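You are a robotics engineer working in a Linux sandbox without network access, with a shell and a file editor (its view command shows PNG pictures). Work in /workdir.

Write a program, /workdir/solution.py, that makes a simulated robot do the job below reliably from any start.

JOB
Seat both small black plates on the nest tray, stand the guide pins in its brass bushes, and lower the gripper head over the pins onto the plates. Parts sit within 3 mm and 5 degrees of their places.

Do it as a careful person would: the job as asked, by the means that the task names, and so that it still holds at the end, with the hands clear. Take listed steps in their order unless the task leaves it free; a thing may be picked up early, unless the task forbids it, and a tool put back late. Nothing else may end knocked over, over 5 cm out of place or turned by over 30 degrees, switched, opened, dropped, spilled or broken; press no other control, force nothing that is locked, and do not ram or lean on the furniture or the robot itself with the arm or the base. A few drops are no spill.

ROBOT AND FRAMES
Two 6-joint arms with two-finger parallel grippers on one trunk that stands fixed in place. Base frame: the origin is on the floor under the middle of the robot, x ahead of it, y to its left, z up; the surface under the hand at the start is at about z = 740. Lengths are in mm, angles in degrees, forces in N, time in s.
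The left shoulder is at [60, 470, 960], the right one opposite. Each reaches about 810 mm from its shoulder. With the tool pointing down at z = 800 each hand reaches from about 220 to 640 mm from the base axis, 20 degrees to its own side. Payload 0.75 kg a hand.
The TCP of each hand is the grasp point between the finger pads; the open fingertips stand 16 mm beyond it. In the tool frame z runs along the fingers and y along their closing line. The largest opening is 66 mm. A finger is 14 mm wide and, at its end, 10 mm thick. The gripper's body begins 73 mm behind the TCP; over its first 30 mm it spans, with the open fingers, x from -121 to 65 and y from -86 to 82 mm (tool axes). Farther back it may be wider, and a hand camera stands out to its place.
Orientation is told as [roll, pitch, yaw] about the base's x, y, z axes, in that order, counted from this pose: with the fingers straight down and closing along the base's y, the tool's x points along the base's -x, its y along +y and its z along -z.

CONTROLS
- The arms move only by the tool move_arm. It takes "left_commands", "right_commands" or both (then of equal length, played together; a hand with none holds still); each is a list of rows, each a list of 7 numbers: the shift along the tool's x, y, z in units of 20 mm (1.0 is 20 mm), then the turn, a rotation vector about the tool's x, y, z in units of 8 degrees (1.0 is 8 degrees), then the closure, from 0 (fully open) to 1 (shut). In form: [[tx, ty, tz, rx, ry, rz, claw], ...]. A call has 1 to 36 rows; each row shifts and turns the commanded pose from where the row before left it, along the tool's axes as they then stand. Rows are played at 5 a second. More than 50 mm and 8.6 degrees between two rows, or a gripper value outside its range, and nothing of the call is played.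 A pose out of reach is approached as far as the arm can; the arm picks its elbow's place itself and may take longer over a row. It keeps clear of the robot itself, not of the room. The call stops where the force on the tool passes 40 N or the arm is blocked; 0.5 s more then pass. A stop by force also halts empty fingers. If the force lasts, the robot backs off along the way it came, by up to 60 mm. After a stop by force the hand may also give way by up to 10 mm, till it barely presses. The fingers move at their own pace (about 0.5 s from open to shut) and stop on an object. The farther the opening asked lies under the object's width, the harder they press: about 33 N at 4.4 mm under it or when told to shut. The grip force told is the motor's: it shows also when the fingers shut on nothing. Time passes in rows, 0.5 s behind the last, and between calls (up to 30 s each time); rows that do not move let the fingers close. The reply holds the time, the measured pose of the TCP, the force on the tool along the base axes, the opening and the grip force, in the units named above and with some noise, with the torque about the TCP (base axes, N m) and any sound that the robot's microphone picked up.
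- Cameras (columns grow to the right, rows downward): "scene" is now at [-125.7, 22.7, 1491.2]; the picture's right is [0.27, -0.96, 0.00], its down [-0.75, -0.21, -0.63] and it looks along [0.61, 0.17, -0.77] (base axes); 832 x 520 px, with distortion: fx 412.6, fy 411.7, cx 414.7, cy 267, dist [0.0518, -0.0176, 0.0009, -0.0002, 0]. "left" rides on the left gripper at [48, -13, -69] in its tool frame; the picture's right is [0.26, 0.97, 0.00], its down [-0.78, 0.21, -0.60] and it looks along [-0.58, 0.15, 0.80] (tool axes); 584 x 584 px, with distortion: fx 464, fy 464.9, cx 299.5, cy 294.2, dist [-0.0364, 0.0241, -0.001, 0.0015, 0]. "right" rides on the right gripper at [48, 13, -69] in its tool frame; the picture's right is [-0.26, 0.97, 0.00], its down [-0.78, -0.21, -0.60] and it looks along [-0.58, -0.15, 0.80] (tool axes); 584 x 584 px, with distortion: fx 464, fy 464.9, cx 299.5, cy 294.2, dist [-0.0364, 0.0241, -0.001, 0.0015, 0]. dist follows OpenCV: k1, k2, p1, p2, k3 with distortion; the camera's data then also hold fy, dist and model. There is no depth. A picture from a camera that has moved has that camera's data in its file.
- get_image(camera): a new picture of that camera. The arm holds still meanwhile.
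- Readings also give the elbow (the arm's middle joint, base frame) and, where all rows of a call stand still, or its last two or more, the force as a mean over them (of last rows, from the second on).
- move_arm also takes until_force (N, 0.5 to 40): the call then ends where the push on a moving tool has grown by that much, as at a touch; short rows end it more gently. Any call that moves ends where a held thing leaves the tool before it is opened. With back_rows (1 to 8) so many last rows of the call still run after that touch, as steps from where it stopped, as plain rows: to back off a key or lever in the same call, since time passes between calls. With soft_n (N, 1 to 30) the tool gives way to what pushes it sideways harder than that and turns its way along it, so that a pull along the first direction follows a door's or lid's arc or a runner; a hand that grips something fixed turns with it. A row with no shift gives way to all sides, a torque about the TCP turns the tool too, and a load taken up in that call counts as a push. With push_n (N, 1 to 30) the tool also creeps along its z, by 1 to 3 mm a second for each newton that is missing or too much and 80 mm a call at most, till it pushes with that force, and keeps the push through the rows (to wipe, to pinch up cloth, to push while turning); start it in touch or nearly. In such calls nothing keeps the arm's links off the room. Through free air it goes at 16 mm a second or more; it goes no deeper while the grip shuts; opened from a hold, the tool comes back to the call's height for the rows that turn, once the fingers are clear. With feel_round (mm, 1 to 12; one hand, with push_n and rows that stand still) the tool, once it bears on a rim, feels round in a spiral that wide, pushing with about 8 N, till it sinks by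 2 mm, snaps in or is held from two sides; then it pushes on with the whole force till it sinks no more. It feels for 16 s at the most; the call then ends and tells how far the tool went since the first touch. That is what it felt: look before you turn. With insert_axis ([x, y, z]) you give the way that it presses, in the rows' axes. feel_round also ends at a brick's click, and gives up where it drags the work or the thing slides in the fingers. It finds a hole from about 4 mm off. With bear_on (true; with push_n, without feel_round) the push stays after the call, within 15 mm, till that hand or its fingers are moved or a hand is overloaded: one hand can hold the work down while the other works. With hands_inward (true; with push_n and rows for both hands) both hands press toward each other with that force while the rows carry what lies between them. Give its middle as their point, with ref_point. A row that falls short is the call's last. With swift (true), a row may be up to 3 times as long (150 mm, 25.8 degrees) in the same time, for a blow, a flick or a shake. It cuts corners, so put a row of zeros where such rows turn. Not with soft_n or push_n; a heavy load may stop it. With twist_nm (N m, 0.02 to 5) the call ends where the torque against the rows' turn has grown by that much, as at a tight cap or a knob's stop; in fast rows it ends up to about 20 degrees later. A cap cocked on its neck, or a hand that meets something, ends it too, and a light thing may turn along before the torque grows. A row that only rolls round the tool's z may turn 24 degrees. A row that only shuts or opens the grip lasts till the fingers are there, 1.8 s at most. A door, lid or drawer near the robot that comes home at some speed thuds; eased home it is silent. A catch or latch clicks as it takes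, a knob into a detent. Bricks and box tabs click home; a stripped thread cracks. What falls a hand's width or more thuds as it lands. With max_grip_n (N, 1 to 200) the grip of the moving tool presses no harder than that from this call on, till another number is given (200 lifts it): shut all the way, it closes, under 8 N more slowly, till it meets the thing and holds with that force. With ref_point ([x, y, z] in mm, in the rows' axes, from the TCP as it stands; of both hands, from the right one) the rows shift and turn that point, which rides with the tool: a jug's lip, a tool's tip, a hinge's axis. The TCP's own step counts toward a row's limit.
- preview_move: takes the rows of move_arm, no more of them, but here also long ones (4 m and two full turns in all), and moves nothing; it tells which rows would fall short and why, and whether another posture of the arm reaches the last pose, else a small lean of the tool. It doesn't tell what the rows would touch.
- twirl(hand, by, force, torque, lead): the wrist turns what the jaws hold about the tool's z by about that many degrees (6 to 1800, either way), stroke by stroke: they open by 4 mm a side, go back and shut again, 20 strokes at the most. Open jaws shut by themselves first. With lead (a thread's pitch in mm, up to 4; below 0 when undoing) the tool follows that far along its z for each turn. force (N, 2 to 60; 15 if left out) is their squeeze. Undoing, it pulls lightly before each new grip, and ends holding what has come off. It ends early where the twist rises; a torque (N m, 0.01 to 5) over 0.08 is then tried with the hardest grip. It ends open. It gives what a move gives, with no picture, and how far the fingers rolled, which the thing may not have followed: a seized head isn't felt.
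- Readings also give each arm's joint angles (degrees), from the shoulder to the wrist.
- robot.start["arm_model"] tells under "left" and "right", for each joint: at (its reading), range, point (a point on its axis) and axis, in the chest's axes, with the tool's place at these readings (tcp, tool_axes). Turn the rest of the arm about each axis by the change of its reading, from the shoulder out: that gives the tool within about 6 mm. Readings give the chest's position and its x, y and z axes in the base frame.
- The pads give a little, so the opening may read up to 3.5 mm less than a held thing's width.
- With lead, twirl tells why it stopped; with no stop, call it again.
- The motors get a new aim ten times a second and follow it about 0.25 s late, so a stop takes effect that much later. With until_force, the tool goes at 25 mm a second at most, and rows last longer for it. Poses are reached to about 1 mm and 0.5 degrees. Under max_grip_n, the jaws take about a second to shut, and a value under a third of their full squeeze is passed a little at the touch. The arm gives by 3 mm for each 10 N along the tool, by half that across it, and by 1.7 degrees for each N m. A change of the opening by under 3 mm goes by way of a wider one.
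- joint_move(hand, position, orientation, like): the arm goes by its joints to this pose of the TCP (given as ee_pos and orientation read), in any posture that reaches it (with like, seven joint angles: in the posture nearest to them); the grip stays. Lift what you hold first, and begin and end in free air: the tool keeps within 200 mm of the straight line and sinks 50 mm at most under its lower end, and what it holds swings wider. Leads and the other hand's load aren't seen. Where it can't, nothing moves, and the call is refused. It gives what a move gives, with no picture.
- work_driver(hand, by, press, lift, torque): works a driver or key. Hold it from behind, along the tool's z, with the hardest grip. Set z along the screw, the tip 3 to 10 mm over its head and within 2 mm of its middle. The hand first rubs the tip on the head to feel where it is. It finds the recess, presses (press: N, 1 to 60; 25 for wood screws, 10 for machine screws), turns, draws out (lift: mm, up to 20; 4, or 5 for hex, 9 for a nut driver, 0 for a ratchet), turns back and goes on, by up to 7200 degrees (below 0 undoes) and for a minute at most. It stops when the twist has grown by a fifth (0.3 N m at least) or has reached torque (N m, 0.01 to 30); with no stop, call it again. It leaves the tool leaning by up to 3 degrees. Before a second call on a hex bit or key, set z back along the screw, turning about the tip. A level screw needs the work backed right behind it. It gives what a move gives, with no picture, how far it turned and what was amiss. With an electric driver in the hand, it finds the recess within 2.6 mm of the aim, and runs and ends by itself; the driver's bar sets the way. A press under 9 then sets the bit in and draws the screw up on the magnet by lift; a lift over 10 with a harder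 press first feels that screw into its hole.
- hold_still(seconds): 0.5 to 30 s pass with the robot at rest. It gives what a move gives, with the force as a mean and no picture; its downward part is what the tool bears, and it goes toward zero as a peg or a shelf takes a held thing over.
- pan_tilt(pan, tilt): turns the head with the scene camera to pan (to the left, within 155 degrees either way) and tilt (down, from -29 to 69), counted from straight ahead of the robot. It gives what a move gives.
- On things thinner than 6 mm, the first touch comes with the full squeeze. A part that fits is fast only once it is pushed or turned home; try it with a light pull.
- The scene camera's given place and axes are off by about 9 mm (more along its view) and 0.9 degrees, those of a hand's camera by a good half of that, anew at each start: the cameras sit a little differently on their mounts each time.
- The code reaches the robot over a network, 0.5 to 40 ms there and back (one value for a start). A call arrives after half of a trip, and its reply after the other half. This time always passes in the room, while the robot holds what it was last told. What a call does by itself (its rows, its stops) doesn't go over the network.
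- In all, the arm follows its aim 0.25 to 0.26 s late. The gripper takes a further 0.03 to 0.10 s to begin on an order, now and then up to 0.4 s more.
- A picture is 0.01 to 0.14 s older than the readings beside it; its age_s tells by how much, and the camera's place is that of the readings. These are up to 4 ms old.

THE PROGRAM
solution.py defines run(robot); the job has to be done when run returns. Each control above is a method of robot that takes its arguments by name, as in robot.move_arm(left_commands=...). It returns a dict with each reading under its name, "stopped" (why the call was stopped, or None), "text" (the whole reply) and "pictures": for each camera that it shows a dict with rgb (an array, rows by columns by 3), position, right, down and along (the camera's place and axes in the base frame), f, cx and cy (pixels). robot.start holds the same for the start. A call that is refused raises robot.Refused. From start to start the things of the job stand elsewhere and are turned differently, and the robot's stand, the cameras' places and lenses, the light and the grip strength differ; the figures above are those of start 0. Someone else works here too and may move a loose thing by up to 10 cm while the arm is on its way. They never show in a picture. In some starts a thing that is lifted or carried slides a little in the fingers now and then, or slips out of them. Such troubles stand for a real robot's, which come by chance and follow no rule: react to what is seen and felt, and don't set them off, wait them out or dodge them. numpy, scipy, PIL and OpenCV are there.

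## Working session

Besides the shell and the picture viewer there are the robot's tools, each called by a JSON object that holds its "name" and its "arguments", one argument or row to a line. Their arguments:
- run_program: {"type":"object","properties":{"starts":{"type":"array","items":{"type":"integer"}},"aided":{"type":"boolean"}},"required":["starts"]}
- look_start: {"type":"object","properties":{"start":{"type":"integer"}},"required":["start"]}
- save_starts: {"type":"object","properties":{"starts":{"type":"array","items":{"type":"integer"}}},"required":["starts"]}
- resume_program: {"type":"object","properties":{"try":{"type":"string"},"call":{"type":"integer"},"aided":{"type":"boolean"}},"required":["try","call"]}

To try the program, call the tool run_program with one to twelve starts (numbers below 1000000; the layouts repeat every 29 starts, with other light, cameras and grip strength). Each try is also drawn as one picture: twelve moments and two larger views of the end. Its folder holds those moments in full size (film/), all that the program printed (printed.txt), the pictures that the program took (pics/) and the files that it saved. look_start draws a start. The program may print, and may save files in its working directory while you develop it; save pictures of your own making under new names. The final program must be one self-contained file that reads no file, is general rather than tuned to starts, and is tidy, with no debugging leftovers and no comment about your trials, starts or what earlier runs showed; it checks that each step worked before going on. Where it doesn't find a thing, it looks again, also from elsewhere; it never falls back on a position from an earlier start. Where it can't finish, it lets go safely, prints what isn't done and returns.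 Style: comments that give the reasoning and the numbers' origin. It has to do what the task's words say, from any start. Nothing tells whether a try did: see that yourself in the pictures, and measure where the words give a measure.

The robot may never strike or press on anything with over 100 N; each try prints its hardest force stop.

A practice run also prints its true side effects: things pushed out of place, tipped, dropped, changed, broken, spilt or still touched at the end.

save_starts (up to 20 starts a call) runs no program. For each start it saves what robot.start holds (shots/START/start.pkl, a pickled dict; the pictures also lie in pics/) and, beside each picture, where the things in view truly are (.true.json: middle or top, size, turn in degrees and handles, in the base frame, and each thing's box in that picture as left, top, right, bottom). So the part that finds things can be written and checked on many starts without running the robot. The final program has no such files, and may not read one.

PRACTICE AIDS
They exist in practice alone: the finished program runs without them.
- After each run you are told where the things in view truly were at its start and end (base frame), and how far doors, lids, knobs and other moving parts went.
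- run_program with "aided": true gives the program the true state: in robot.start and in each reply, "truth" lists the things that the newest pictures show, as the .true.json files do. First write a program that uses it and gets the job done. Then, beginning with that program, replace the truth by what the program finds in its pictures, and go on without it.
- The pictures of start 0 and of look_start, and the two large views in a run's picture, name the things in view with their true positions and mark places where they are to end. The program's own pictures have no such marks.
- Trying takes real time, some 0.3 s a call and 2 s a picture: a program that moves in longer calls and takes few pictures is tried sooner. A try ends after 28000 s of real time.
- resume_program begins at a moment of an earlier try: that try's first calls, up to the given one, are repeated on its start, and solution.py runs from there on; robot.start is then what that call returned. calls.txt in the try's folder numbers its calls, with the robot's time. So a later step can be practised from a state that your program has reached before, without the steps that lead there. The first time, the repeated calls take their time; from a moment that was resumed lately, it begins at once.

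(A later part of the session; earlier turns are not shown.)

View /workdir/runs/061_start2029/film.png

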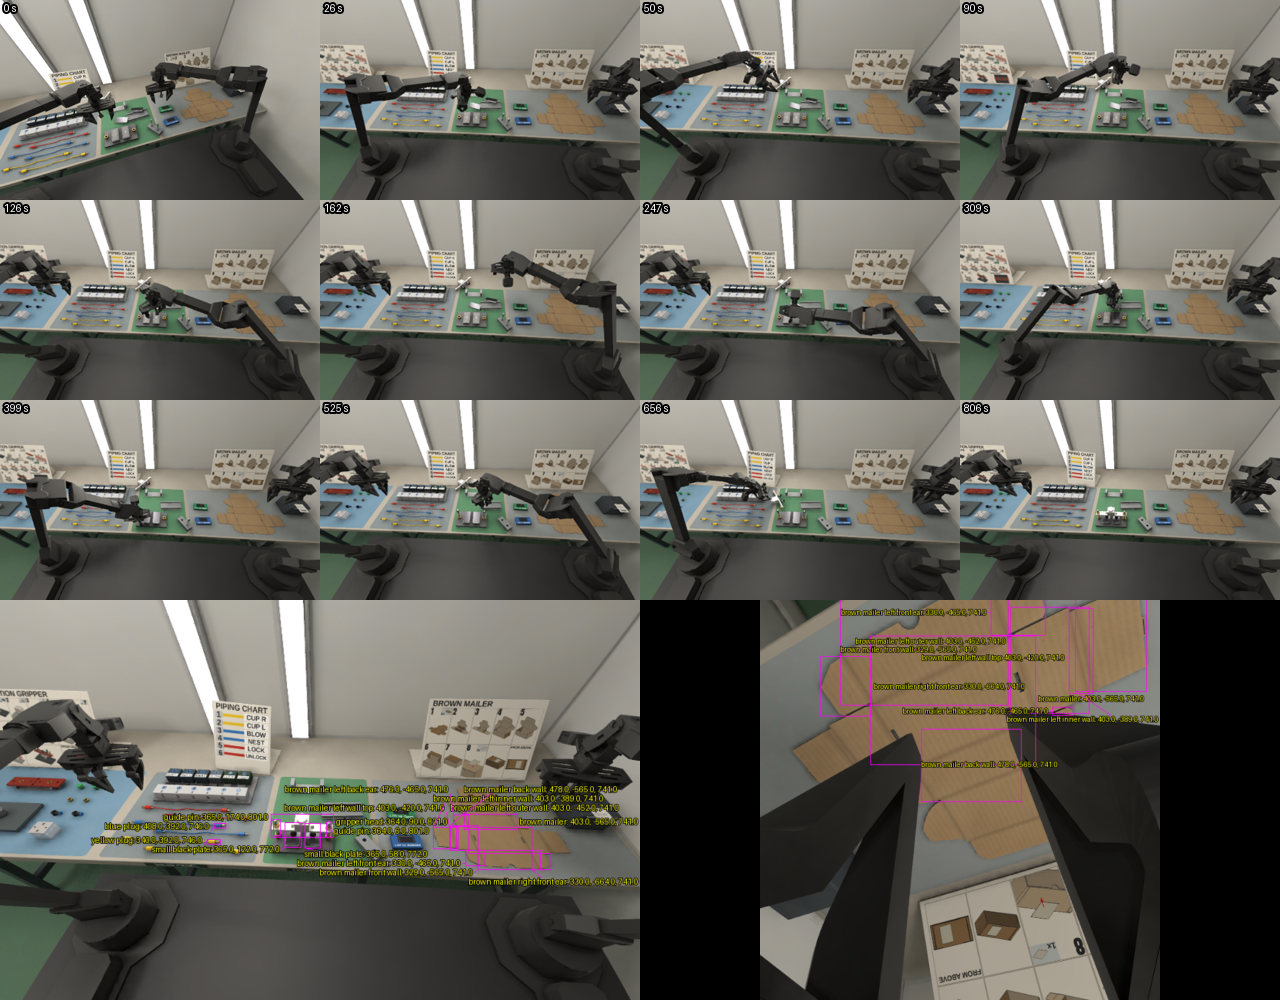

